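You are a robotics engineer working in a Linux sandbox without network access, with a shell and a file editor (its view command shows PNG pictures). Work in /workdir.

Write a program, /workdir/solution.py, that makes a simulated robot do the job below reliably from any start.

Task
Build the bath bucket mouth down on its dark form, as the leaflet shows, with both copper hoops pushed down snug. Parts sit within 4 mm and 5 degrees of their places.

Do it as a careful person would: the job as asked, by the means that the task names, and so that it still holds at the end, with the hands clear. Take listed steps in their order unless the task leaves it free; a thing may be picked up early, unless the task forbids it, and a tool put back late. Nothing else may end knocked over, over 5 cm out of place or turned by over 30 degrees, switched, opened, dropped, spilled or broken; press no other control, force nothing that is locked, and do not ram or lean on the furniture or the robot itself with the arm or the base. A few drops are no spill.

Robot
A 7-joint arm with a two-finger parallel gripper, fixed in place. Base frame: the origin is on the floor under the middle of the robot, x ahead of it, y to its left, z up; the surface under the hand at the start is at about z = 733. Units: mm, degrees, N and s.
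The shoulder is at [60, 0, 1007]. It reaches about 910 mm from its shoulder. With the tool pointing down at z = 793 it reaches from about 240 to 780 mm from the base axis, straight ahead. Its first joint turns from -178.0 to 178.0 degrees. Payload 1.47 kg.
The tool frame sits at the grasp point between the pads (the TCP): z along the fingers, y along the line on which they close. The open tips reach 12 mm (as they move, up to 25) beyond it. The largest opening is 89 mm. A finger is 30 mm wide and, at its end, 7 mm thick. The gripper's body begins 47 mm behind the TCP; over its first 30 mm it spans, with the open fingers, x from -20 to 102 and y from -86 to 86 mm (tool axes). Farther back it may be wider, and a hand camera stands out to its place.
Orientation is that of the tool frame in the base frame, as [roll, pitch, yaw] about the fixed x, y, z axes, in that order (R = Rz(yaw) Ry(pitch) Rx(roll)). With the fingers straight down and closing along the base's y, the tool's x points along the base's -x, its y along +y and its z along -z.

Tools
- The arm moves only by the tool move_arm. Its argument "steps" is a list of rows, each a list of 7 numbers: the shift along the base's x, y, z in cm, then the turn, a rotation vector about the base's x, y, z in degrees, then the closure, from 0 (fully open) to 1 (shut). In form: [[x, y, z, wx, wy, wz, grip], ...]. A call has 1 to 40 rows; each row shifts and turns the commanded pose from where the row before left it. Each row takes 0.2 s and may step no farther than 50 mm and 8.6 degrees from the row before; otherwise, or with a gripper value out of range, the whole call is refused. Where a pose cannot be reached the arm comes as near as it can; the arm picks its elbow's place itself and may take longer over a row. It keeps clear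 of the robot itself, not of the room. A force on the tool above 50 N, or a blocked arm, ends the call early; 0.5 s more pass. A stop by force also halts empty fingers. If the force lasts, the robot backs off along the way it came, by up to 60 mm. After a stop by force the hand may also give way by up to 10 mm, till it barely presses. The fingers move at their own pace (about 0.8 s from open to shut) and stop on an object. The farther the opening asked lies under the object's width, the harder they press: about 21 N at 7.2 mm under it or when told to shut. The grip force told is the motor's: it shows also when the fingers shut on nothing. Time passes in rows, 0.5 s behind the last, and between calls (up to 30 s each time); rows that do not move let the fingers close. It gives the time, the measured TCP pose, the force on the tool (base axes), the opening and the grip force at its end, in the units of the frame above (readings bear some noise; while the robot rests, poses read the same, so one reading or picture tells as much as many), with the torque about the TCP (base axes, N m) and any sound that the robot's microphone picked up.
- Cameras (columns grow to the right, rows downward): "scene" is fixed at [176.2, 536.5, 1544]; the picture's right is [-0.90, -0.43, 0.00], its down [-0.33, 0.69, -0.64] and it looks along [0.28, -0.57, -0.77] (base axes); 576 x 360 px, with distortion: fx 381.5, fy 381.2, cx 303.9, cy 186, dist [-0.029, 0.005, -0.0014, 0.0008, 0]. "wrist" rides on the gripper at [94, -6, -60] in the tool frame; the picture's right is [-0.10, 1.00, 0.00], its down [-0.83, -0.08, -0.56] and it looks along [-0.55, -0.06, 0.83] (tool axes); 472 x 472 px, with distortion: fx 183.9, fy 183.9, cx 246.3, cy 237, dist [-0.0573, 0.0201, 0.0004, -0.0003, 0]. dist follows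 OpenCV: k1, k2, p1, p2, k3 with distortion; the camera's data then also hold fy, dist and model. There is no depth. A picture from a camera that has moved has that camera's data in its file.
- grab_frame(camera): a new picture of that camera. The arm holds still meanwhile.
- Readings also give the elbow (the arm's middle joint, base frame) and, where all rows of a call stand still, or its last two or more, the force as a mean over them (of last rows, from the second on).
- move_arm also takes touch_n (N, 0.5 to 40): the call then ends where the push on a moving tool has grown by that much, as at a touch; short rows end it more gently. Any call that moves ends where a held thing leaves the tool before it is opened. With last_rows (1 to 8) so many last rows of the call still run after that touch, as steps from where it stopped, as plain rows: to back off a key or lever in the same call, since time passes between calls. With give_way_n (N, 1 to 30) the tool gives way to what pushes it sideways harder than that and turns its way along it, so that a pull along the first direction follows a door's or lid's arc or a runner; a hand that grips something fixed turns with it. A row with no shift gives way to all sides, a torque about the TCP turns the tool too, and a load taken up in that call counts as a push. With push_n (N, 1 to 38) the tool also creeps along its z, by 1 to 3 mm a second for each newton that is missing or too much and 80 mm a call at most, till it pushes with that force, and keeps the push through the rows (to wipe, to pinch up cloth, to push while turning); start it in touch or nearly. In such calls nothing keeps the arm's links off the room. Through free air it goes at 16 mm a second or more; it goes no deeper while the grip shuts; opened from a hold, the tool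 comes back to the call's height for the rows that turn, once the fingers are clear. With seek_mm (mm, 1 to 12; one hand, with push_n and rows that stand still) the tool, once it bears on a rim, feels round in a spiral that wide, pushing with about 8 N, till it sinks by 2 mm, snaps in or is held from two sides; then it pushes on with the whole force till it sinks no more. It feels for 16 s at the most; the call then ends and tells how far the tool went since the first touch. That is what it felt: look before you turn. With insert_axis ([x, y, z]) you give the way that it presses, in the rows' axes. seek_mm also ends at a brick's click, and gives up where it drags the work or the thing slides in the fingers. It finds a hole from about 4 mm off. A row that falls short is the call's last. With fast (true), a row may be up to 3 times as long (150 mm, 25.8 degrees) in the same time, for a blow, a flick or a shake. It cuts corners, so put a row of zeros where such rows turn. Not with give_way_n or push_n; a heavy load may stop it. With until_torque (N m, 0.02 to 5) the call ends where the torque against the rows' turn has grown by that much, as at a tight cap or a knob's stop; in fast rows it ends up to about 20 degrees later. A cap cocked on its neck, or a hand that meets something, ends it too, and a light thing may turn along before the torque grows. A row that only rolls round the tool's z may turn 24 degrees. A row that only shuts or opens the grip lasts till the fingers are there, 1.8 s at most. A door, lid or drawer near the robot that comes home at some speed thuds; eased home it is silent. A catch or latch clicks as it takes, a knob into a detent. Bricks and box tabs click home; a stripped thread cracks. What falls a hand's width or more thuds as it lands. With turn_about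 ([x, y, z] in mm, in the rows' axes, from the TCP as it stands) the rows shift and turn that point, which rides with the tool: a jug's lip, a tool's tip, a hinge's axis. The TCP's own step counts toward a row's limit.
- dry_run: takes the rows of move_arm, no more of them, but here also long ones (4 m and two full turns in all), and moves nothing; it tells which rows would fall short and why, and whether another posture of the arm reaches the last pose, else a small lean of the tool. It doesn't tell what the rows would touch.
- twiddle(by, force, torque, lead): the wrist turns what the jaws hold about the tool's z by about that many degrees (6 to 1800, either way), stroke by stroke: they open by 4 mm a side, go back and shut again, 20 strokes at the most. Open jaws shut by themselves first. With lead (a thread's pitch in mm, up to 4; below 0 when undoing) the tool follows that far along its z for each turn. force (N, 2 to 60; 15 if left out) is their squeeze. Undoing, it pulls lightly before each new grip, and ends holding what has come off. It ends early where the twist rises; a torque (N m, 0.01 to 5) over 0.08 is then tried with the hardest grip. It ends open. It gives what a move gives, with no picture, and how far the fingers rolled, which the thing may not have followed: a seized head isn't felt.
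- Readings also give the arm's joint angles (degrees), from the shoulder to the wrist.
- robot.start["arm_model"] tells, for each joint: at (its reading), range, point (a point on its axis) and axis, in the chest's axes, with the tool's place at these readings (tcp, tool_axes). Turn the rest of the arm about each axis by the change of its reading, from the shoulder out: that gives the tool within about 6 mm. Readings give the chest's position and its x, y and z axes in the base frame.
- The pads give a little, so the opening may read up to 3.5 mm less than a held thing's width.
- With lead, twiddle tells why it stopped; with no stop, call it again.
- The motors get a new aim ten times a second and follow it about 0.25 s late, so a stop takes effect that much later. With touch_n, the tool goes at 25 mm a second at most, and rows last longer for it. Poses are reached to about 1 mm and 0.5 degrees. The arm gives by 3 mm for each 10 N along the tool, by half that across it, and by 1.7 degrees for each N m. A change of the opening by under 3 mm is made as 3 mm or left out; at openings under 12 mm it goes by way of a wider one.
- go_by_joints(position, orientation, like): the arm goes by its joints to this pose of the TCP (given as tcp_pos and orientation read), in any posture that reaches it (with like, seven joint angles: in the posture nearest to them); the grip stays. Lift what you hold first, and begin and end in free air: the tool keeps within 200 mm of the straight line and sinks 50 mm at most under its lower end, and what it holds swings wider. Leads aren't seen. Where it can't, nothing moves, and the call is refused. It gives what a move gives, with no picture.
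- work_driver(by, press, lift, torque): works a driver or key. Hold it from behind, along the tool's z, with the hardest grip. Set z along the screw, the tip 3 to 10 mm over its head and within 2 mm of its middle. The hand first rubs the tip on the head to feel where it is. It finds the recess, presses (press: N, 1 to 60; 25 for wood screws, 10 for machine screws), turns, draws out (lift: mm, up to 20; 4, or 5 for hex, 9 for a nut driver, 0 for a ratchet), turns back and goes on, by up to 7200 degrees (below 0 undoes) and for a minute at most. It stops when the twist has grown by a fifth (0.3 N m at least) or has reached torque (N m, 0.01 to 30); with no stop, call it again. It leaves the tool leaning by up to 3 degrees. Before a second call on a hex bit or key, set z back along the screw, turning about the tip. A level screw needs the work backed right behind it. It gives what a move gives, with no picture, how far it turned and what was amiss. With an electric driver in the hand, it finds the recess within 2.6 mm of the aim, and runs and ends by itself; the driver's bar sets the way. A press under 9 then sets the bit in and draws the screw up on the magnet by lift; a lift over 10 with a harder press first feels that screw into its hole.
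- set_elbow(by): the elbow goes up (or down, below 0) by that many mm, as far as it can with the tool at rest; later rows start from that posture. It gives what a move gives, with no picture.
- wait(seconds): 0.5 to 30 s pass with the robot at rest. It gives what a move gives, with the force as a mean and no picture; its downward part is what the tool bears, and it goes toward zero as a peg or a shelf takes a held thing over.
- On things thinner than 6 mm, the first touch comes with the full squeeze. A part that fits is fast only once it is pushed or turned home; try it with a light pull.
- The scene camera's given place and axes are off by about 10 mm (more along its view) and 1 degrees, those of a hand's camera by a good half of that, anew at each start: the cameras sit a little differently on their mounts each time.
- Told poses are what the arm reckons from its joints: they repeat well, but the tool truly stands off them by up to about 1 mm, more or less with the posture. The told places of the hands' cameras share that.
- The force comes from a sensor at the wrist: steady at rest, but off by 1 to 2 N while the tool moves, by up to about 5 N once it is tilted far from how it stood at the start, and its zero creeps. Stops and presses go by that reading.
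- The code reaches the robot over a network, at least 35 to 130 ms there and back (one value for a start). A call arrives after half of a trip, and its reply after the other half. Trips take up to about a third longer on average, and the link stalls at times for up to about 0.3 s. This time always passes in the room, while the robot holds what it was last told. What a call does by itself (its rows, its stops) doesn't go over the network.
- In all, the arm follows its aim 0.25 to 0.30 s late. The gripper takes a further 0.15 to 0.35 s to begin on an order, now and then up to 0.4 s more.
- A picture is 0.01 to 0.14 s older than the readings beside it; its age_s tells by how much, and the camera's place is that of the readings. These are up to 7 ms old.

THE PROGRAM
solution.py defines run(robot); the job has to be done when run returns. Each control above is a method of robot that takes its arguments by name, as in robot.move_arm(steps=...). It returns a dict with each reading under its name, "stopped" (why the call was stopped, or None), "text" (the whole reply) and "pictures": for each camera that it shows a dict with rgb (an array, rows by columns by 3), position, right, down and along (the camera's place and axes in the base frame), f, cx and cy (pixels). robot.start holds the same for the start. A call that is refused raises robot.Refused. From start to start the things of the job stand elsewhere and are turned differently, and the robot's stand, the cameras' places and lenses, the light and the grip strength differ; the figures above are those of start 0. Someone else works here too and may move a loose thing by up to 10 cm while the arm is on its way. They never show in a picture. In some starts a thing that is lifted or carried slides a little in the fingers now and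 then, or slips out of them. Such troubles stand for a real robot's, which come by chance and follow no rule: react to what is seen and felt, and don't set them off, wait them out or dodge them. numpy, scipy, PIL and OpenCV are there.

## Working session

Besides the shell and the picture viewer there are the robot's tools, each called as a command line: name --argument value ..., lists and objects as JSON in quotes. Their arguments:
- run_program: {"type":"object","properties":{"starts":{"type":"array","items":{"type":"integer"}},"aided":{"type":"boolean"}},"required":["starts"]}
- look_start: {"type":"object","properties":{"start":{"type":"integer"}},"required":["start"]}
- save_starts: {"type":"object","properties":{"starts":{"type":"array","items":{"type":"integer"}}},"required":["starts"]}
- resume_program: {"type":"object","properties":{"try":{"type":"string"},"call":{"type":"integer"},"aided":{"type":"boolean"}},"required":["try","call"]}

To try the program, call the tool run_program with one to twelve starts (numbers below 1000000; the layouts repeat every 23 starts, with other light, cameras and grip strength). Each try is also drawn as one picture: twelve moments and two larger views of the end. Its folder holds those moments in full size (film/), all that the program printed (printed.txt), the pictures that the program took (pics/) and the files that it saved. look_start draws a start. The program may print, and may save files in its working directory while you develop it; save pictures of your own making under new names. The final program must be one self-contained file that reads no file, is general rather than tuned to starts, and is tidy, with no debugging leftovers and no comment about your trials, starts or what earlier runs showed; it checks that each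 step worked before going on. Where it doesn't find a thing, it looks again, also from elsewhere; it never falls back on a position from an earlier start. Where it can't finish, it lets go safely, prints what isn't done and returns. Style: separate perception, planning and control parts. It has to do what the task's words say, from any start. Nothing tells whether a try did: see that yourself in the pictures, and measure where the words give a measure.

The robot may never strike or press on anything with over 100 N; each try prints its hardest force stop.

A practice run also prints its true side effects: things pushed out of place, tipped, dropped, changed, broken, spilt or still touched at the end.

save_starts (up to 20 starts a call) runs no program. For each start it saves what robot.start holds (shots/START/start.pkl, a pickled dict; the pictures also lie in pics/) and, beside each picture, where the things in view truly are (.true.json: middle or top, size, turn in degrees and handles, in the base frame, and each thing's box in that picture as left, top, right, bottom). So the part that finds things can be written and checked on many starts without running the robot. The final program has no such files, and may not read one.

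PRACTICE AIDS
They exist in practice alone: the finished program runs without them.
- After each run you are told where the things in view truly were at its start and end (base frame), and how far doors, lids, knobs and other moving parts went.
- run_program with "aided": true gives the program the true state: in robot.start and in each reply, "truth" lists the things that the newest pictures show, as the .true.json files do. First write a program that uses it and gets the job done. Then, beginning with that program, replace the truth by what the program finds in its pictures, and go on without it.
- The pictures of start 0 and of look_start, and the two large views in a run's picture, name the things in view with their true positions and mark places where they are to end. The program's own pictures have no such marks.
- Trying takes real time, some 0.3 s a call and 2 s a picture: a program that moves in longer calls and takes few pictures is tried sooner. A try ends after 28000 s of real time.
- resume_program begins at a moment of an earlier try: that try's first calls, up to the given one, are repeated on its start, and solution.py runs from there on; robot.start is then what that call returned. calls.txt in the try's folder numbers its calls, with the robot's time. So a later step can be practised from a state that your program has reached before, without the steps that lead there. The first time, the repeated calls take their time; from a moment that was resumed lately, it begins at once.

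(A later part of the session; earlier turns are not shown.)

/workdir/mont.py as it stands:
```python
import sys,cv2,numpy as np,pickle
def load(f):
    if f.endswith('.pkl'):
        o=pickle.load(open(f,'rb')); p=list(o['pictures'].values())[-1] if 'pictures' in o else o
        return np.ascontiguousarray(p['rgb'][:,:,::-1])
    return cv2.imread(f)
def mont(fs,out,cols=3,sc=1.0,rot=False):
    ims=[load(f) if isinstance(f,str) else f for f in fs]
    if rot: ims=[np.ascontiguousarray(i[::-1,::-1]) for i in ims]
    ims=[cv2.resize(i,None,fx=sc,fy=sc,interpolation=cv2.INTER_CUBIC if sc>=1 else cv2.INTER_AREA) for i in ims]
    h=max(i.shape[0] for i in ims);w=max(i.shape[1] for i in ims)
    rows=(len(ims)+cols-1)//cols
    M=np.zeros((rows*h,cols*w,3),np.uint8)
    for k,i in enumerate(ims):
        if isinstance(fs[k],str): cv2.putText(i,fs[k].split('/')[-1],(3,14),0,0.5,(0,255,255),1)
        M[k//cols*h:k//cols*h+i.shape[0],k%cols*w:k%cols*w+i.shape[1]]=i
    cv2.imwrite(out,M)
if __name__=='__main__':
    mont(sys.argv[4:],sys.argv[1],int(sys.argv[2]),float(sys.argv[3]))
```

run_program --starts '[0,1,2,4,5,6,8,10,12,14,16,22]'

```text
start 0: the program ran to its end; ended at 43 s after 40 calls; force stops 0; side effects: none; picture: runs/006_start0/film.png
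truly, at the start (base frame, mm): bucket bottom middle [377.0, 135.0, 817.0], turned 178.0 degrees; bucket stave middle [445.0, 8.0, 746.0], turned -2.0 degrees; bucket stave middle [534.0, 67.0, 790.0], turned 87.0 degrees; bucket stave middle [634.0, 211.0, 738.0], turned 129.0 degrees; bucket stave middle [529.0, 134.0, 765.0], turned -173.0 degrees; bucket stave middle [647.0, 189.0, 746.0], turned -42.0 degrees; bucket stave middle [445.0, 275.0, 744.0], turned -66.0 degrees; bucket stave middle [519.0, -290.0, 790.0], turned -92.0 degrees; bucket stave middle [441.0, -317.0, 746.0], turned 171.0 degrees; bucket stave middle [516.0, -365.0, 790.0], turned -92.0 degrees; bucket stave middle [515.0, -403.0, 790.0], turned -92.0 degrees; bucket stave middle [513.0, -440.0, 790.0], turned -92.0 degrees; bucket stave middle [511.0, -478.0, 790.0], turned -92.0 degrees; large copper hoop middle [360.0, 122.0, 749.0], turned 155.0 degrees; small copper hoop middle [296.0, -471.0, 747.0], turned -144.0 degrees; bucket form middle [423.0, -126.0, 783.0], turned -92.0 degrees
truly, at the end (base frame, mm): bucket bottom middle [377.0, 135.0, 817.0], turned 178.0 degrees; bucket stave middle [445.0, 8.0, 746.0], turned -2.0 degrees; bucket stave middle [534.0, 67.0, 790.0], turned 87.0 degrees; bucket stave middle [634.0, 211.0, 738.0], turned 129.0 degrees; bucket stave middle [529.0, 134.0, 765.0], turned -173.0 degrees; bucket stave middle [647.0, 189.0, 746.0], turned -42.0 degrees; bucket stave middle [445.0, 275.0, 744.0], turned -66.0 degrees; bucket stave middle [519.0, -290.0, 790.0], turned -92.0 degrees; bucket stave middle [441.0, -317.0, 746.0], turned 171.0 degrees; bucket stave middle [516.0, -365.0, 790.0], turned -92.0 degrees; bucket stave middle [515.0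, -403.0, 790.0], turned -92.0 degrees; bucket stave middle [513.0, -440.0, 790.0], turned -92.0 degrees; bucket stave middle [511.0, -478.0, 790.0], turned -92.0 degrees; large copper hoop middle [360.0, 122.0, 749.0], turned 155.0 degrees; small copper hoop middle [296.0, -471.0, 747.0], turned -144.0 degrees; blue pyjama top middle [703.0, 421.0, 768.0], its own corners (two of the hem, then the upper outer ends) [[704.0, 341.0, 738.0], [699.0, 414.0, 738.0], [803.0, 466.0, 738.0], [624.0, 369.0, 738.0]], the middle of its top edge [730.0, 504.0, 742.0], 21% lying open

start 1: the program ran to its end; ended at 45 s after 40 calls; force stops 0; side effects: none; picture: runs/006_start1/film.png
truly, at the start (base frame, mm): bucket bottom middle [470.0, 262.0, 809.0], turned 175.0 degrees; bucket stave middle [623.0, 146.0, 781.0], turned 85.0 degrees; bucket stave middle [616.0, 185.0, 781.0], turned 85.0 degrees; bucket stave middle [729.0, 289.0, 728.0], turned 65.0 degrees; bucket stave middle [634.0, 261.0, 781.0], turned 85.0 degrees; bucket stave middle [538.0, 335.0, 750.0], turned 16.0 degrees; bucket stave middle [610.0, 401.0, 732.0], turned -123.0 degrees; bucket stave middle [593.0, -179.0, 781.0], turned -95.0 degrees; bucket stave middle [589.0, -218.0, 781.0], turned -95.0 degrees; bucket stave middle [471.0, -176.0, 736.0], turned -158.0 degrees; bucket stave middle [582.0, -294.0, 781.0], turned -95.0 degrees; bucket stave middle [578.0, -333.0, 781.0], turned -95.0 degrees; bucket stave middle [575.0, -371.0, 781.0], turned -95.0 degrees; large copper hoop middle [448.0, 287.0, 739.0], turned -31.0 degrees; small copper hoop middle [424.0, -312.0, 739.0], turned -115.0 degrees; bucket form middle [503.0, -7.0, 774.0], turned -95.0 degrees
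truly, at the end (base frame, mm): bucket bottom middle [470.0, 262.0, 809.0], turned 175.0 degrees; bucket stave middle [623.0, 146.0, 781.0], turned 85.0 degrees; bucket stave middle [616.0, 185.0, 781.0], turned 85.0 degrees; bucket stave middle [729.0, 289.0, 728.0], turned 65.0 degrees; bucket stave middle [634.0, 261.0, 781.0], turned 85.0 degrees; bucket stave middle [538.0, 335.0, 750.0], turned 16.0 degrees; bucket stave middle [610.0, 401.0, 732.0], turned -123.0 degrees; bucket stave middle [593.0, -179.0, 781.0], turned -95.0 degrees; bucket stave middle [589.0, -218.0, 781.0], turned -95.0 degrees; bucket stave middle [471.0, -176.0, 736.0], turned -158.0 degrees; bucket stave middle [582.0, -294.0, 781.0], turned -95.0 degrees; bucket stave middle [578.0, -333.0, 781.0], turned -95.0 degrees; bucket stave middle [575.0, -371.0, 781.0], turned -95.0 degrees; large copper hoop middle [448.0, 287.0, 739.0], turned -31.0 degrees; small copper hoop middle [424.0, -312.0, 739.0], turned -115.0 degrees; blue pyjama top middle [811.0, 525.0, 758.0], its own corners (two of the hem, then the upper outer ends) [[808.0, 445.0, 727.0], [806.0, 518.0, 727.0], [913.0, 564.0, 727.0], [729.0, 477.0, 727.0]], the middle of its top edge [841.0, 606.0, 731.0], 21% lying open

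start 2: the program ran to its end; ended at 47 s after 40 calls; force stops 0; side effects: none; picture: runs/006_start2/film.png
truly, at the start (base frame, mm): bucket bottom middle [401.0, 212.0, 807.0], turned -176.0 degrees; bucket stave middle [648.0, 263.0, 726.0], turned 149.0 degrees; bucket stave middle [569.0, 162.0, 780.0], turned 94.0 degrees; bucket stave middle [566.0, 200.0, 780.0], turned 94.0 degrees; bucket stave middle [563.0, 239.0, 780.0], turned 94.0 degrees; bucket stave middle [560.0, 277.0, 780.0], turned 94.0 degrees; bucket stave middle [513.0, 342.0, 745.0], turned 150.0 degrees; bucket stave middle [466.0, -241.0, 734.0], turned 65.0 degrees; bucket stave middle [370.0, -234.0, 734.0], turned -66.0 degrees; bucket stave middle [604.0, -281.0, 780.0], turned -86.0 degrees; bucket stave middle [607.0, -319.0, 780.0], turned -86.0 degrees; bucket stave middle [610.0, -358.0, 780.0], turned -86.0 degrees; bucket stave middle [613.0, -396.0, 780.0], turned -86.0 degrees; large copper hoop middle [401.0, 212.0, 737.0], turned 94.0 degrees; small copper hoop middle [406.0, -403.0, 737.0], turned 136.0 degrees; bucket form middle [479.0, -48.0, 772.0], turned -86.0 degrees
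truly, at the end (base frame, mm): bucket bottom middle [401.0, 212.0, 807.0], turned -176.0 degrees; bucket stave middle [648.0, 263.0, 726.0], turned 149.0 degrees; bucket stave middle [569.0, 162.0, 780.0], turned 94.0 degrees; bucket stave middle [566.0, 200.0, 780.0], turned 94.0 degrees; bucket stave middle [563.0, 239.0, 780.0], turned 94.0 degrees; bucket stave middle [560.0, 277.0, 780.0], turned 94.0 degrees; bucket stave middle [513.0, 342.0, 745.0], turned 150.0 degrees; bucket stave middle [466.0, -241.0, 734.0], turned 65.0 degrees; bucket stave middle [370.0, -234.0, 734.0], turned -66.0 degrees; bucket stave middle [604.0, -281.0, 780.0], turned -86.0 degrees; bucket stave middle [607.0, -319.0, 780.0], turned -86.0 degrees; bucket stave middle [610.0, -358.0, 780.0], turned -86.0 degrees; bucket stave middle [613.0, -396.0, 780.0], turned -86.0 degrees; large copper hoop middle [401.0, 212.0, 737.0], turned 94.0 degrees; small copper hoop middle [406.0, -403.0, 737.0], turned 136.0 degrees; blue pyjama top middle [691.0, 528.0, 756.0], its own corners (two of the hem, then the upper outer ends) [[702.0, 449.0, 726.0], [688.0, 521.0, 726.0], [786.0, 585.0, 726.0], [619.0, 467.0, 726.0]], the middle of its top edge [708.0, 614.0, 730.0], 21% lying open

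start 4: the program ran to its end; ended at 46 s after 40 calls; force stops 0; side effects: none; picture: runs/006_start4/film.png
truly, at the start (base frame, mm): bucket bottom middle [171.0, 562.0, 814.0], turned -141.0 degrees; bucket stave middle [367.0, 587.0, 785.0], turned 128.0 degrees; bucket stave middle [342.0, 618.0, 785.0], turned 129.0 degrees; bucket stave middle [317.0, 649.0, 785.0], turned 129.0 degrees; bucket stave middle [292.0, 679.0, 785.0], turned 129.0 degrees; bucket stave middle [337.0, 791.0, 730.0], turned -146.0 degrees; bucket stave middle [107.0, 764.0, 730.0], turned -12.0 degrees; bucket stave middle [580.0, 326.0, 785.0], turned -51.0 degrees; bucket stave middle [605.0, 295.0, 785.0], turned -51.0 degrees; bucket stave middle [622.0, 258.0, 785.0], turned -50.0 degrees; bucket stave middle [645.0, 226.0, 785.0], turned -51.0 degrees; bucket stave middle [680.0, 203.0, 785.0], turned -51.0 degrees; bucket stave middle [705.0, 172.0, 785.0], turned -51.0 degrees; large copper hoop middle [193.0, 567.0, 741.0], turned 102.0 degrees; small copper hoop middle [532.0, 118.0, 741.0], turned 171.0 degrees; bucket form middle [389.0, 387.0, 778.0], turned -51.0 degrees
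truly, at the end (base frame, mm): bucket bottom middle [171.0, 562.0, 814.0], turned -141.0 degrees; bucket stave middle [367.0, 587.0, 785.0], turned 128.0 degrees; bucket stave middle [342.0, 618.0, 785.0], turned 129.0 degrees; bucket stave middle [317.0, 649.0, 785.0], turned 129.0 degrees; bucket stave middle [292.0, 679.0, 785.0], turned 129.0 degrees; bucket stave middle [337.0, 791.0, 730.0], turned -146.0 degrees; bucket stave middle [107.0, 764.0, 730.0], turned -12.0 degrees; bucket stave middle [580.0, 326.0, 785.0], turned -51.0 degrees; bucket stave middle [605.0, 295.0, 785.0], turned -51.0 degrees; bucket stave middle [622.0, 258.0, 785.0], turned -50.0 degrees; bucket stave middle [645.0, 226.0, 785.0], turned -51.0 degrees; large copper hoop middle [193.0, 567.0, 741.0], turned 102.0 degrees; small copper hoop middle [532.0, 118.0, 741.0], turned 171.0 degrees; bucket form middle [389.0, 387.0, 778.0], turned -51.0 degrees; bucket work board middle [374.0, 375.0, 744.0], turned -51.0 degrees; blue pyjama top middle [235.0, 982.0, 760.0], its own corners (two of the hem, then the upper outer ends) [[289.0, 923.0, 730.0], [237.0, 974.0, 730.0], [281.0, 1082.0, 729.0], [210.0, 891.0, 729.0]], the middle of its top edge [200.0, 1062.0, 733.0], 21% lying open
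40 380 109.50699928286072

start 5: the program ran to its end; ended at 48 s after 40 calls; force stops 0; side effects: none; picture: runs/006_start5/film.png
truly, at the start (base frame, mm): bucket bottom middle [161.0, 503.0, 822.0], turned -136.0 degrees; bucket stave middle [361.0, 585.0, 796.0], turned 53.0 degrees; bucket stave middle [308.0, 595.0, 796.0], turned 136.0 degrees; bucket stave middle [281.0, 621.0, 796.0], turned 136.0 degrees; bucket stave middle [288.0, 722.0, 743.0], turned -3.0 degrees; bucket stave middle [226.0, 673.0, 796.0], turned 136.0 degrees; bucket stave middle [167.0, 700.0, 768.0], turned 136.0 degrees; bucket stave middle [510.0, 283.0, 751.0], turned -129.0 degrees; bucket stave middle [594.0, 321.0, 796.0], turned -44.0 degrees; bucket stave middle [621.0, 295.0, 796.0], turned -44.0 degrees; bucket stave middle [648.0, 269.0, 796.0], turned -44.0 degrees; bucket stave middle [676.0, 243.0, 796.0], turned -44.0 degrees; bucket stave middle [704.0, 216.0, 796.0], turned -44.0 degrees; large copper hoop middle [161.0, 503.0, 754.0], turned 134.0 degrees; small copper hoop middle [566.0, 127.0, 754.0], turned 32.0 degrees; bucket form middle [379.0, 383.0, 788.0], turned -44.0 degrees
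truly, at the end (base frame, mm): bucket bottom middle [161.0, 503.0, 822.0], turned -136.0 degrees; bucket stave middle [361.0, 585.0, 796.0], turned 53.0 degrees; bucket stave middle [308.0, 595.0, 796.0], turned 136.0 degrees; bucket stave middle [281.0, 621.0, 796.0], turned 136.0 degrees; bucket stave middle [288.0, 722.0, 743.0], turned -3.0 degrees; bucket stave middle [226.0, 673.0, 796.0], turned 136.0 degrees; bucket stave middle [167.0, 700.0, 768.0], turned 136.0 degrees; bucket stave middle [510.0, 283.0, 751.0], turned -129.0 degrees; bucket stave middle [594.0, 321.0, 796.0], turned -44.0 degrees; bucket stave middle [621.0, 295.0, 796.0], turned -44.0 degrees; bucket stave middle [648.0, 269.0, 796.0], turned -44.0 degrees; bucket stave middle [676.0, 243.0, 796.0], turned -44.0 degrees; bucket stave middle [704.0, 216.0, 796.0], turned -44.0 degrees; large copper hoop middle [161.0, 503.0, 754.0], turned 134.0 degrees; small copper hoop middle [566.0, 127.0, 754.0], turned 32.0 degrees; blue pyjama top middle [154.0, 954.0, 774.0], its own corners (two of the hem, then the upper outer ends) [[214.0, 903.0, 743.0], [156.0, 947.0, 743.0], [186.0, 1060.0, 743.0], [140.0, 861.0, 743.0]], the middle of its top edge [109.0, 1029.0, 747.0], 21% lying open
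40 380 38.443801641204075

start 6: the program ran to its end; ended at 46 s after 40 calls; force stops 0; side effects: none; picture: runs/006_start6/film.png
truly, at the start (base frame, mm): bucket bottom middle [440.0, 164.0, 817.0], turned 174.0 degrees; bucket stave middle [671.0, 186.0, 738.0], turned 62.0 degrees; bucket stave middle [578.0, 89.0, 790.0], turned 85.0 degrees; bucket stave middle [595.0, 125.0, 790.0], turned 84.0 degrees; bucket stave middle [599.0, 162.0, 790.0], turned 84.0 degrees; bucket stave middle [603.0, 199.0, 790.0], turned 84.0 degrees; bucket stave middle [470.0, 302.0, 742.0], turned -77.0 degrees; bucket stave middle [556.0, -265.0, 790.0], turned -96.0 degrees; bucket stave middle [552.0, -302.0, 790.0], turned -96.0 degrees; bucket stave middle [463.0, -293.0, 753.0], turned -49.0 degrees; bucket stave middle [544.0, -376.0, 790.0], turned -96.0 degrees; bucket stave middle [540.0, -413.0, 790.0], turned -96.0 degrees; bucket stave middle [486.0, -245.0, 747.0], turned 151.0 degrees; large copper hoop middle [440.0, 164.0, 749.0], turned 84.0 degrees; small copper hoop middle [371.0, -390.0, 749.0], turned 76.0 degrees; bucket form middle [470.0, -97.0, 783.0], turned -96.0 degrees
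truly, at the end (base frame, mm): bucket bottom middle [440.0, 164.0, 817.0], turned 174.0 degrees; bucket stave middle [671.0, 186.0, 738.0], turned 62.0 degrees; bucket stave middle [578.0, 89.0, 790.0], turned 85.0 degrees; bucket stave middle [595.0, 125.0, 790.0], turned 84.0 degrees; bucket stave middle [599.0, 162.0, 790.0], turned 84.0 degrees; bucket stave middle [603.0, 199.0, 790.0], turned 84.0 degrees; bucket stave middle [470.0, 302.0, 742.0], turned -77.0 degrees; bucket stave middle [556.0, -265.0, 790.0], turned -96.0 degrees; bucket stave middle [552.0, -302.0, 790.0], turned -96.0 degrees; bucket stave middle [463.0, -293.0, 753.0], turned -49.0 degrees; bucket stave middle [544.0, -376.0, 790.0], turned -96.0 degrees; bucket stave middle [540.0, -413.0, 790.0], turned -96.0 degrees; bucket stave middle [486.0, -245.0, 747.0], turned 151.0 degrees; large copper hoop middle [440.0, 164.0, 749.0], turned 84.0 degrees; small copper hoop middle [371.0, -390.0, 749.0], turned 76.0 degrees; blue pyjama top middle [782.0, 433.0, 769.0], its own corners (two of the hem, then the upper outer ends) [[778.0, 353.0, 738.0], [777.0, 426.0, 738.0], [884.0, 472.0, 738.0], [700.0, 386.0, 738.0]], the middle of its top edge [813.0, 514.0, 742.0], 21% lying open

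start 8: the program ran to its end; ended at 47 s after 40 calls; force stops 0; side effects: none; picture: runs/006_start8/film.png
truly, at the start (base frame, mm): bucket bottom middle [415.0, 250.0, 817.0], turned 176.0 degrees; bucket stave middle [578.0, 134.0, 789.0], turned 86.0 degrees; bucket stave middle [593.0, 173.0, 789.0], turned 85.0 degrees; bucket stave middle [668.0, 294.0, 737.0], turned -152.0 degrees; bucket stave middle [586.0, 254.0, 789.0], turned 86.0 degrees; bucket stave middle [667.0, 222.0, 737.0], turned 118.0 degrees; bucket stave middle [609.0, 330.0, 762.0], turned 50.0 degrees; bucket stave middle [557.0, -204.0, 789.0], turned -94.0 degrees; bucket stave middle [554.0, -244.0, 789.0], turned -94.0 degrees; bucket stave middle [552.0, -284.0, 789.0], turned -94.0 degrees; bucket stave middle [549.0, -324.0, 789.0], turned -94.0 degrees; bucket stave middle [532.0, -362.0, 789.0], turned -94.0 degrees; bucket stave middle [544.0, -404.0, 789.0], turned -94.0 degrees; large copper hoop middle [396.0, 286.0, 744.0], turned 151.0 degrees; small copper hoop middle [351.0, -297.0, 744.0], turned -37.0 degrees; bucket form middle [458.0, -28.0, 781.0], turned -94.0 degrees
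truly, at the end (base frame, mm): bucket bottom middle [415.0, 250.0, 817.0], turned 176.0 degrees; bucket stave middle [578.0, 134.0, 789.0], turned 86.0 degrees; bucket stave middle [593.0, 173.0, 789.0], turned 85.0 degrees; bucket stave middle [668.0, 294.0, 737.0], turned -152.0 degrees; bucket stave middle [586.0, 254.0, 789.0], turned 86.0 degrees; bucket stave middle [667.0, 222.0, 737.0], turned 118.0 degrees; bucket stave middle [609.0, 330.0, 762.0], turned 50.0 degrees; bucket stave middle [557.0, -204.0, 789.0], turned -94.0 degrees; bucket stave middle [554.0, -244.0, 789.0], turned -94.0 degrees; bucket stave middle [552.0, -284.0, 789.0], turned -94.0 degrees; bucket stave middle [549.0, -324.0, 789.0], turned -94.0 degrees; bucket stave middle [532.0, -362.0, 789.0], turned -94.0 degrees; bucket stave middle [544.0, -404.0, 789.0], turned -94.0 degrees; large copper hoop middle [396.0, 286.0, 744.0], turned 151.0 degrees; small copper hoop middle [351.0, -297.0, 744.0], turned -37.0 degrees; blue pyjama top middle [748.0, 513.0, 763.0], its own corners (two of the hem, then the upper outer ends) [[748.0, 433.0, 733.0], [744.0, 506.0, 733.0], [849.0, 556.0, 732.0], [668.0, 463.0, 732.0]], the middle of its top edge [776.0, 595.0, 736.0], 21% lying open

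start 10: the program ran to its end; ended at 46 s after 40 calls; force stops 0; side effects: none; picture: runs/006_start10/film.png
truly, at the start (base frame, mm): bucket bottom middle [188.0, 544.0, 820.0], turned -142.0 degrees; bucket stave middle [384.0, 566.0, 792.0], turned 128.0 degrees; bucket stave middle [360.0, 598.0, 792.0], turned 128.0 degrees; bucket stave middle [335.0, 629.0, 792.0], turned 128.0 degrees; bucket stave middle [393.0, 644.0, 743.0], turned 60.0 degrees; bucket stave middle [389.0, 727.0, 737.0], turned 156.0 degrees; bucket stave middle [261.0, 722.0, 792.0], turned 128.0 degrees; bucket stave middle [593.0, 304.0, 792.0], turned -52.0 degrees; bucket stave middle [618.0, 273.0, 792.0], turned -52.0 degrees; bucket stave middle [642.0, 242.0, 792.0], turned -52.0 degrees; bucket stave middle [667.0, 211.0, 792.0], turned -52.0 degrees; bucket stave middle [691.0, 180.0, 792.0], turned -52.0 degrees; bucket stave middle [716.0, 149.0, 792.0], turned -52.0 degrees; large copper hoop middle [188.0, 544.0, 748.0], turned 128.0 degrees; small copper hoop middle [523.0, 112.0, 748.0], turned -153.0 degrees; bucket form middle [404.0, 368.0, 784.0], turned -52.0 degrees
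truly, at the end (base frame, mm): bucket bottom middle [188.0, 544.0, 820.0], turned -142.0 degrees; bucket stave middle [384.0, 566.0, 792.0], turned 128.0 degrees; bucket stave middle [360.0, 598.0, 792.0], turned 128.0 degrees; bucket stave middle [335.0, 629.0, 792.0], turned 128.0 degrees; bucket stave middle [393.0, 644.0, 743.0], turned 60.0 degrees; bucket stave middle [389.0, 727.0, 737.0], turned 156.0 degrees; bucket stave middle [261.0, 722.0, 792.0], turned 128.0 degrees; bucket stave middle [593.0, 304.0, 792.0], turned -52.0 degrees; bucket stave middle [618.0, 273.0, 792.0], turned -52.0 degrees; bucket stave middle [642.0, 242.0, 792.0], turned -52.0 degrees; bucket stave middle [667.0, 211.0, 792.0], turned -52.0 degrees; bucket stave middle [691.0, 180.0, 792.0], turned -52.0 degrees; bucket stave middle [716.0, 149.0, 792.0], turned -52.0 degrees; large copper hoop middle [188.0, 544.0, 748.0], turned 128.0 degrees; small copper hoop middle [523.0, 112.0, 748.0], turned -153.0 degrees; bucket form middle [404.0, 368.0, 784.0], turned -52.0 degrees
40 380 65.32828491035167

start 12: the program ran to its end; ended at 43 s after 40 calls; force stops 0; side effects: none; picture: runs/006_start12/film.png
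truly, at the start (base frame, mm): bucket bottom middle [182.0, 502.0, 826.0], turned -135.0 degrees; bucket stave middle [374.0, 546.0, 798.0], turned 135.0 degrees; bucket stave middle [346.0, 574.0, 798.0], turned 135.0 degrees; bucket stave middle [318.0, 602.0, 798.0], turned 135.0 degrees; bucket stave middle [317.0, 711.0, 746.0], turned -91.0 degrees; bucket stave middle [263.0, 658.0, 798.0], turned 135.0 degrees; bucket stave middle [235.0, 686.0, 798.0], turned 135.0 degrees; bucket stave middle [610.0, 310.0, 798.0], turned -45.0 degrees; bucket stave middle [637.0, 282.0, 798.0], turned -45.0 degrees; bucket stave middle [665.0, 254.0, 798.0], turned -45.0 degrees; bucket stave middle [693.0, 226.0, 798.0], turned -45.0 degrees; bucket stave middle [721.0, 198.0, 798.0], turned -45.0 degrees; bucket stave middle [748.0, 170.0, 798.0], turned -45.0 degrees; large copper hoop middle [167.0, 520.0, 754.0], turned 63.0 degrees; small copper hoop middle [501.0, 94.0, 754.0], turned 34.0 degrees; bucket form middle [415.0, 352.0, 790.0], turned -45.0 degrees
truly, at the end (base frame, mm): bucket bottom middle [182.0, 502.0, 826.0], turned -135.0 degrees; bucket stave middle [374.0, 546.0, 798.0], turned 135.0 degrees; bucket stave middle [346.0, 574.0, 798.0], turned 135.0 degrees; bucket stave middle [318.0, 602.0, 798.0], turned 135.0 degrees; bucket stave middle [317.0, 711.0, 746.0], turned -91.0 degrees; bucket stave middle [263.0, 658.0, 798.0], turned 135.0 degrees; bucket stave middle [235.0, 686.0, 798.0], turned 135.0 degrees; bucket stave middle [637.0, 282.0, 798.0], turned -45.0 degrees; bucket stave middle [665.0, 254.0, 798.0], turned -45.0 degrees; bucket stave middle [693.0, 226.0, 798.0], turned -45.0 degrees; bucket stave middle [721.0,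 198.0, 798.0], turned -45.0 degrees; bucket stave middle [748.0, 170.0, 798.0], turned -45.0 degrees; large copper hoop middle [167.0, 520.0, 754.0], turned 63.0 degrees; blue pyjama top middle [202.0, 928.0, 773.0], its own corners (two of the hem, then the upper outer ends) [[262.0, 875.0, 743.0], [205.0, 920.0, 743.0], [237.0, 1032.0, 742.0], [187.0, 835.0, 742.0]], the middle of its top edge [159.0, 1004.0, 746.0], 21% lying open; pyjama basket middle [211.0, 932.0, 780.0], turned 45.0 degrees; bucket form middle [415.0, 352.0, 790.0], turned -45.0 degrees
40 380 11.502869716462296

start 14: the program ran to its end; ended at 36 s after 38 calls; force stops 0; side effects: none; picture: runs/006_start14/film.png
truly, at the start (base frame, mm): bucket bottom middle [400.0, 175.0, 821.0], turned 179.0 degrees; bucket stave middle [558.0, 72.0, 794.0], turned 89.0 degrees; bucket stave middle [566.0, 110.0, 794.0], turned 88.0 degrees; bucket stave middle [649.0, 185.0, 741.0], turned 142.0 degrees; bucket stave middle [556.0, 172.0, 769.0], turned 177.0 degrees; bucket stave middle [561.0, 223.0, 794.0], turned 89.0 degrees; bucket stave middle [562.0, 261.0, 794.0], turned 89.0 degrees; bucket stave middle [551.0, -248.0, 794.0], turned -91.0 degrees; bucket stave middle [550.0, -287.0, 794.0], turned -91.0 degrees; bucket stave middle [455.0, -375.0, 761.0], turned 7.0 degrees; bucket stave middle [548.0, -361.0, 794.0], turned -91.0 degrees; bucket stave middle [547.0, -399.0, 794.0], turned -91.0 degrees; bucket stave middle [546.0, -437.0, 794.0], turned -91.0 degrees; large copper hoop middle [400.0, 175.0, 752.0], turned 89.0 degrees; small copper hoop middle [350.0, -394.0, 752.0], turned -88.0 degrees; bucket form middle [450.0, -85.0, 787.0], turned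 -91.0 degrees
truly, at the end (base frame, mm): bucket bottom middle [400.0, 175.0, 821.0], turned 179.0 degrees; bucket stave middle [558.0, 72.0, 794.0], turned 89.0 degrees; bucket stave middle [566.0, 110.0, 794.0], turned 88.0 degrees; bucket stave middle [649.0, 185.0, 741.0], turned 142.0 degrees; bucket stave middle [556.0, 172.0, 769.0], turned 177.0 degrees; bucket stave middle [561.0, 223.0, 794.0], turned 89.0 degrees; bucket stave middle [562.0, 261.0, 794.0], turned 89.0 degrees; bucket stave middle [551.0, -248.0, 794.0], turned -91.0 degrees; bucket stave middle [550.0, -287.0, 794.0], turned -91.0 degrees; bucket stave middle [455.0, -375.0, 761.0], turned 7.0 degrees; bucket stave middle [548.0, -361.0, 794.0], turned -91.0 degrees; bucket stave middle [547.0, -399.0, 794.0], turned -91.0 degrees; bucket stave middle [546.0, -437.0, 794.0], turned -91.0 degrees; large copper hoop middle [400.0, 175.0, 752.0], turned 89.0 degrees; small copper hoop middle [350.0, -394.0, 752.0], turned -88.0 degrees; bucket form middle [450.0, -85.0, 787.0], turned -91.0 degrees
no ik [ 1171.95285254 -1070.78440175   970.        ]
-60 -350 926.2547780893415
-60 -175 926.7453898751777
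-60 0 926.5786168340508
-60 190 913.6289564060005
-60 380 726.5773915265753
70 190 180.26543328439922
70 0 370.25795868483226
70 -175 544.6716461238208
70 -350 719.4554310070026
no ik [1238.86591317 -996.46991921  960.        ]
40 -350 721.7042896658988
40 -175 722.1661115644072
40 0 722.7011434966167
40 190 721.5458425697481
40 380 677.5134137616399

start 16: the program ran to its end; ended at 48 s after 40 calls; force stops 0; side effects: none; picture: runs/006_start16/film.png
truly, at the start (base frame, mm): bucket bottom middle [141.0, 535.0, 816.0], turned -134.0 degrees; bucket stave middle [271.0, 765.0, 738.0], turned -150.0 degrees; bucket stave middle [303.0, 611.0, 788.0], turned 136.0 degrees; bucket stave middle [275.0, 638.0, 788.0], turned 136.0 degrees; bucket stave middle [247.0, 665.0, 788.0], turned 136.0 degrees; bucket stave middle [335.0, 743.0, 733.0], turned -120.0 degrees; bucket stave middle [178.0, 701.0, 762.0], turned 168.0 degrees; bucket stave middle [571.0, 352.0, 788.0], turned -44.0 degrees; bucket stave middle [599.0, 325.0, 788.0], turned -44.0 degrees; bucket stave middle [627.0, 297.0, 788.0], turned -44.0 degrees; bucket stave middle [567.0, 255.0, 742.0], turned 165.0 degrees; bucket stave middle [683.0, 243.0, 788.0], turned -44.0 degrees; bucket stave middle [712.0, 215.0, 788.0], turned -44.0 degrees; large copper hoop middle [92.0, 571.0, 745.0], turned -80.0 degrees; small copper hoop middle [488.0, 128.0, 745.0], turned 102.0 degrees; bucket form middle [376.0, 390.0, 780.0], turned -44.0 degrees
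truly, at the end (base frame, mm): bucket bottom middle [141.0, 535.0, 816.0], turned -134.0 degrees; bucket stave middle [271.0, 765.0, 738.0], turned -150.0 degrees; bucket stave middle [303.0, 611.0, 788.0], turned 136.0 degrees; bucket stave middle [275.0, 638.0, 788.0], turned 136.0 degrees; bucket stave middle [247.0, 665.0, 788.0], turned 136.0 degrees; bucket stave middle [335.0, 743.0, 733.0], turned -120.0 degrees; bucket stave middle [178.0, 701.0, 762.0], turned 168.0 degrees; bucket stave middle [571.0, 352.0, 788.0], turned -44.0 degrees; bucket stave middle [599.0, 325.0, 788.0], turned -44.0 degrees; bucket stave middle [627.0, 297.0, 788.0], turned -44.0 degrees; bucket stave middle [683.0, 243.0, 788.0], turned -44.0 degrees; bucket stave middle [712.0, 215.0, 788.0], turned -44.0 degrees; large copper hoop middle [92.0, 571.0, 745.0], turned -80.0 degrees; small copper hoop middle [488.0, 128.0, 745.0], turned 102.0 degrees; blue pyjama top middle [153.0, 962.0, 763.0], its own corners (two of the hem, then the upper outer ends) [[213.0, 910.0, 733.0], [156.0, 955.0, 733.0], [186.0, 1067.0, 733.0], [139.0, 869.0, 733.0]], the middle of its top edge [109.0, 1037.0, 737.0], 21% lying open; pyjama basket middle [162.0, 967.0, 768.0], turned 46.0 degrees
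40 380 47.73705828877556

start 22: the program ran to its end; ended at 45 s after 40 calls; force stops 0; side effects: none; picture: runs/006_start22/film.png
truly, at the start (base frame, mm): bucket bottom middle [204.0, 448.0, 813.0], turned -136.0 degrees; bucket stave middle [397.0, 489.0, 785.0], turned 134.0 degrees; bucket stave middle [369.0, 518.0, 785.0], turned 135.0 degrees; bucket stave middle [299.0, 363.0, 739.0], turned 80.0 degrees; bucket stave middle [315.0, 575.0, 785.0], turned 134.0 degrees; bucket stave middle [359.0, 633.0, 733.0], turned -99.0 degrees; bucket stave middle [201.0, 672.0, 779.0], turned -130.0 degrees; bucket stave middle [629.0, 247.0, 785.0], turned -46.0 degrees; bucket stave middle [656.0, 219.0, 785.0], turned -46.0 degrees; bucket stave middle [683.0, 190.0, 785.0], turned -46.0 degrees; bucket stave middle [711.0, 162.0, 785.0], turned -46.0 degrees; bucket stave middle [738.0, 133.0, 785.0], turned -46.0 degrees; bucket stave middle [765.0, 105.0, 785.0], turned -46.0 degrees; large copper hoop middle [191.0, 452.0, 741.0], turned -63.0 degrees; small copper hoop middle [609.0, 61.0, 741.0], turned 41.0 degrees; bucket form middle [434.0, 293.0, 777.0], turned -46.0 degrees
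truly, at the end (base frame, mm): bucket bottom middle [204.0, 448.0, 813.0], turned -136.0 degrees; bucket stave middle [397.0, 489.0, 785.0], turned 134.0 degrees; bucket stave middle [369.0, 518.0, 785.0], turned 135.0 degrees; bucket stave middle [299.0, 363.0, 739.0], turned 80.0 degrees; bucket stave middle [315.0, 575.0, 785.0], turned 134.0 degrees; bucket stave middle [359.0, 633.0, 733.0], turned -99.0 degrees; bucket stave middle [201.0, 672.0, 779.0], turned -130.0 degrees; bucket stave middle [629.0, 247.0, 785.0], turned -46.0 degrees; bucket stave middle [656.0, 219.0, 785.0], turned -46.0 degrees; bucket stave middle [683.0, 190.0, 785.0], turned -46.0 degrees; bucket stave middle [711.0, 162.0, 785.0], turned -46.0 degrees; bucket stave middle [738.0, 133.0, 785.0], turned -46.0 degrees; bucket stave middle [765.0, 105.0, 785.0], turned -46.0 degrees; large copper hoop middle [191.0, 452.0, 741.0], turned -63.0 degrees; small copper hoop middle [609.0, 61.0, 741.0], turned 41.0 degrees; blue pyjama top middle [233.0, 873.0, 760.0], its own corners (two of the hem, then the upper outer ends) [[291.0, 819.0, 730.0], [236.0, 866.0, 730.0], [270.0, 977.0, 730.0], [216.0, 781.0, 730.0]], the middle of its top edge [192.0, 950.0, 734.0], 21% lying open
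```

```bash
cd /workdir; ls runs; du -sh runs
```

```text
003_start0
004_start0
005_start0
006_start0
006_start1
006_start10
006_start12
006_start14
006_start16
006_start2
006_start22
006_start4
006_start5
006_start6
006_start8
351M	runs
```

```bash
cd /workdir
python3 -c "
from mont import *
ims=[]
for i in [0,1,2,4,5,6,8,10,12,14,16,22]:
    L=pickle.load(open(f'runs/006_start{i}/log.pkl','rb'))
    im=L[6 if i!=14 else 0]['pic']['rgb'][:380,:,::-1].copy(); cv2.putText(im,str(i),(5,30),0,1,(0,255,255),2); ims.append(im)
mont(ims,'v/a.png',4,1)
"
```

```text
(no output)
```

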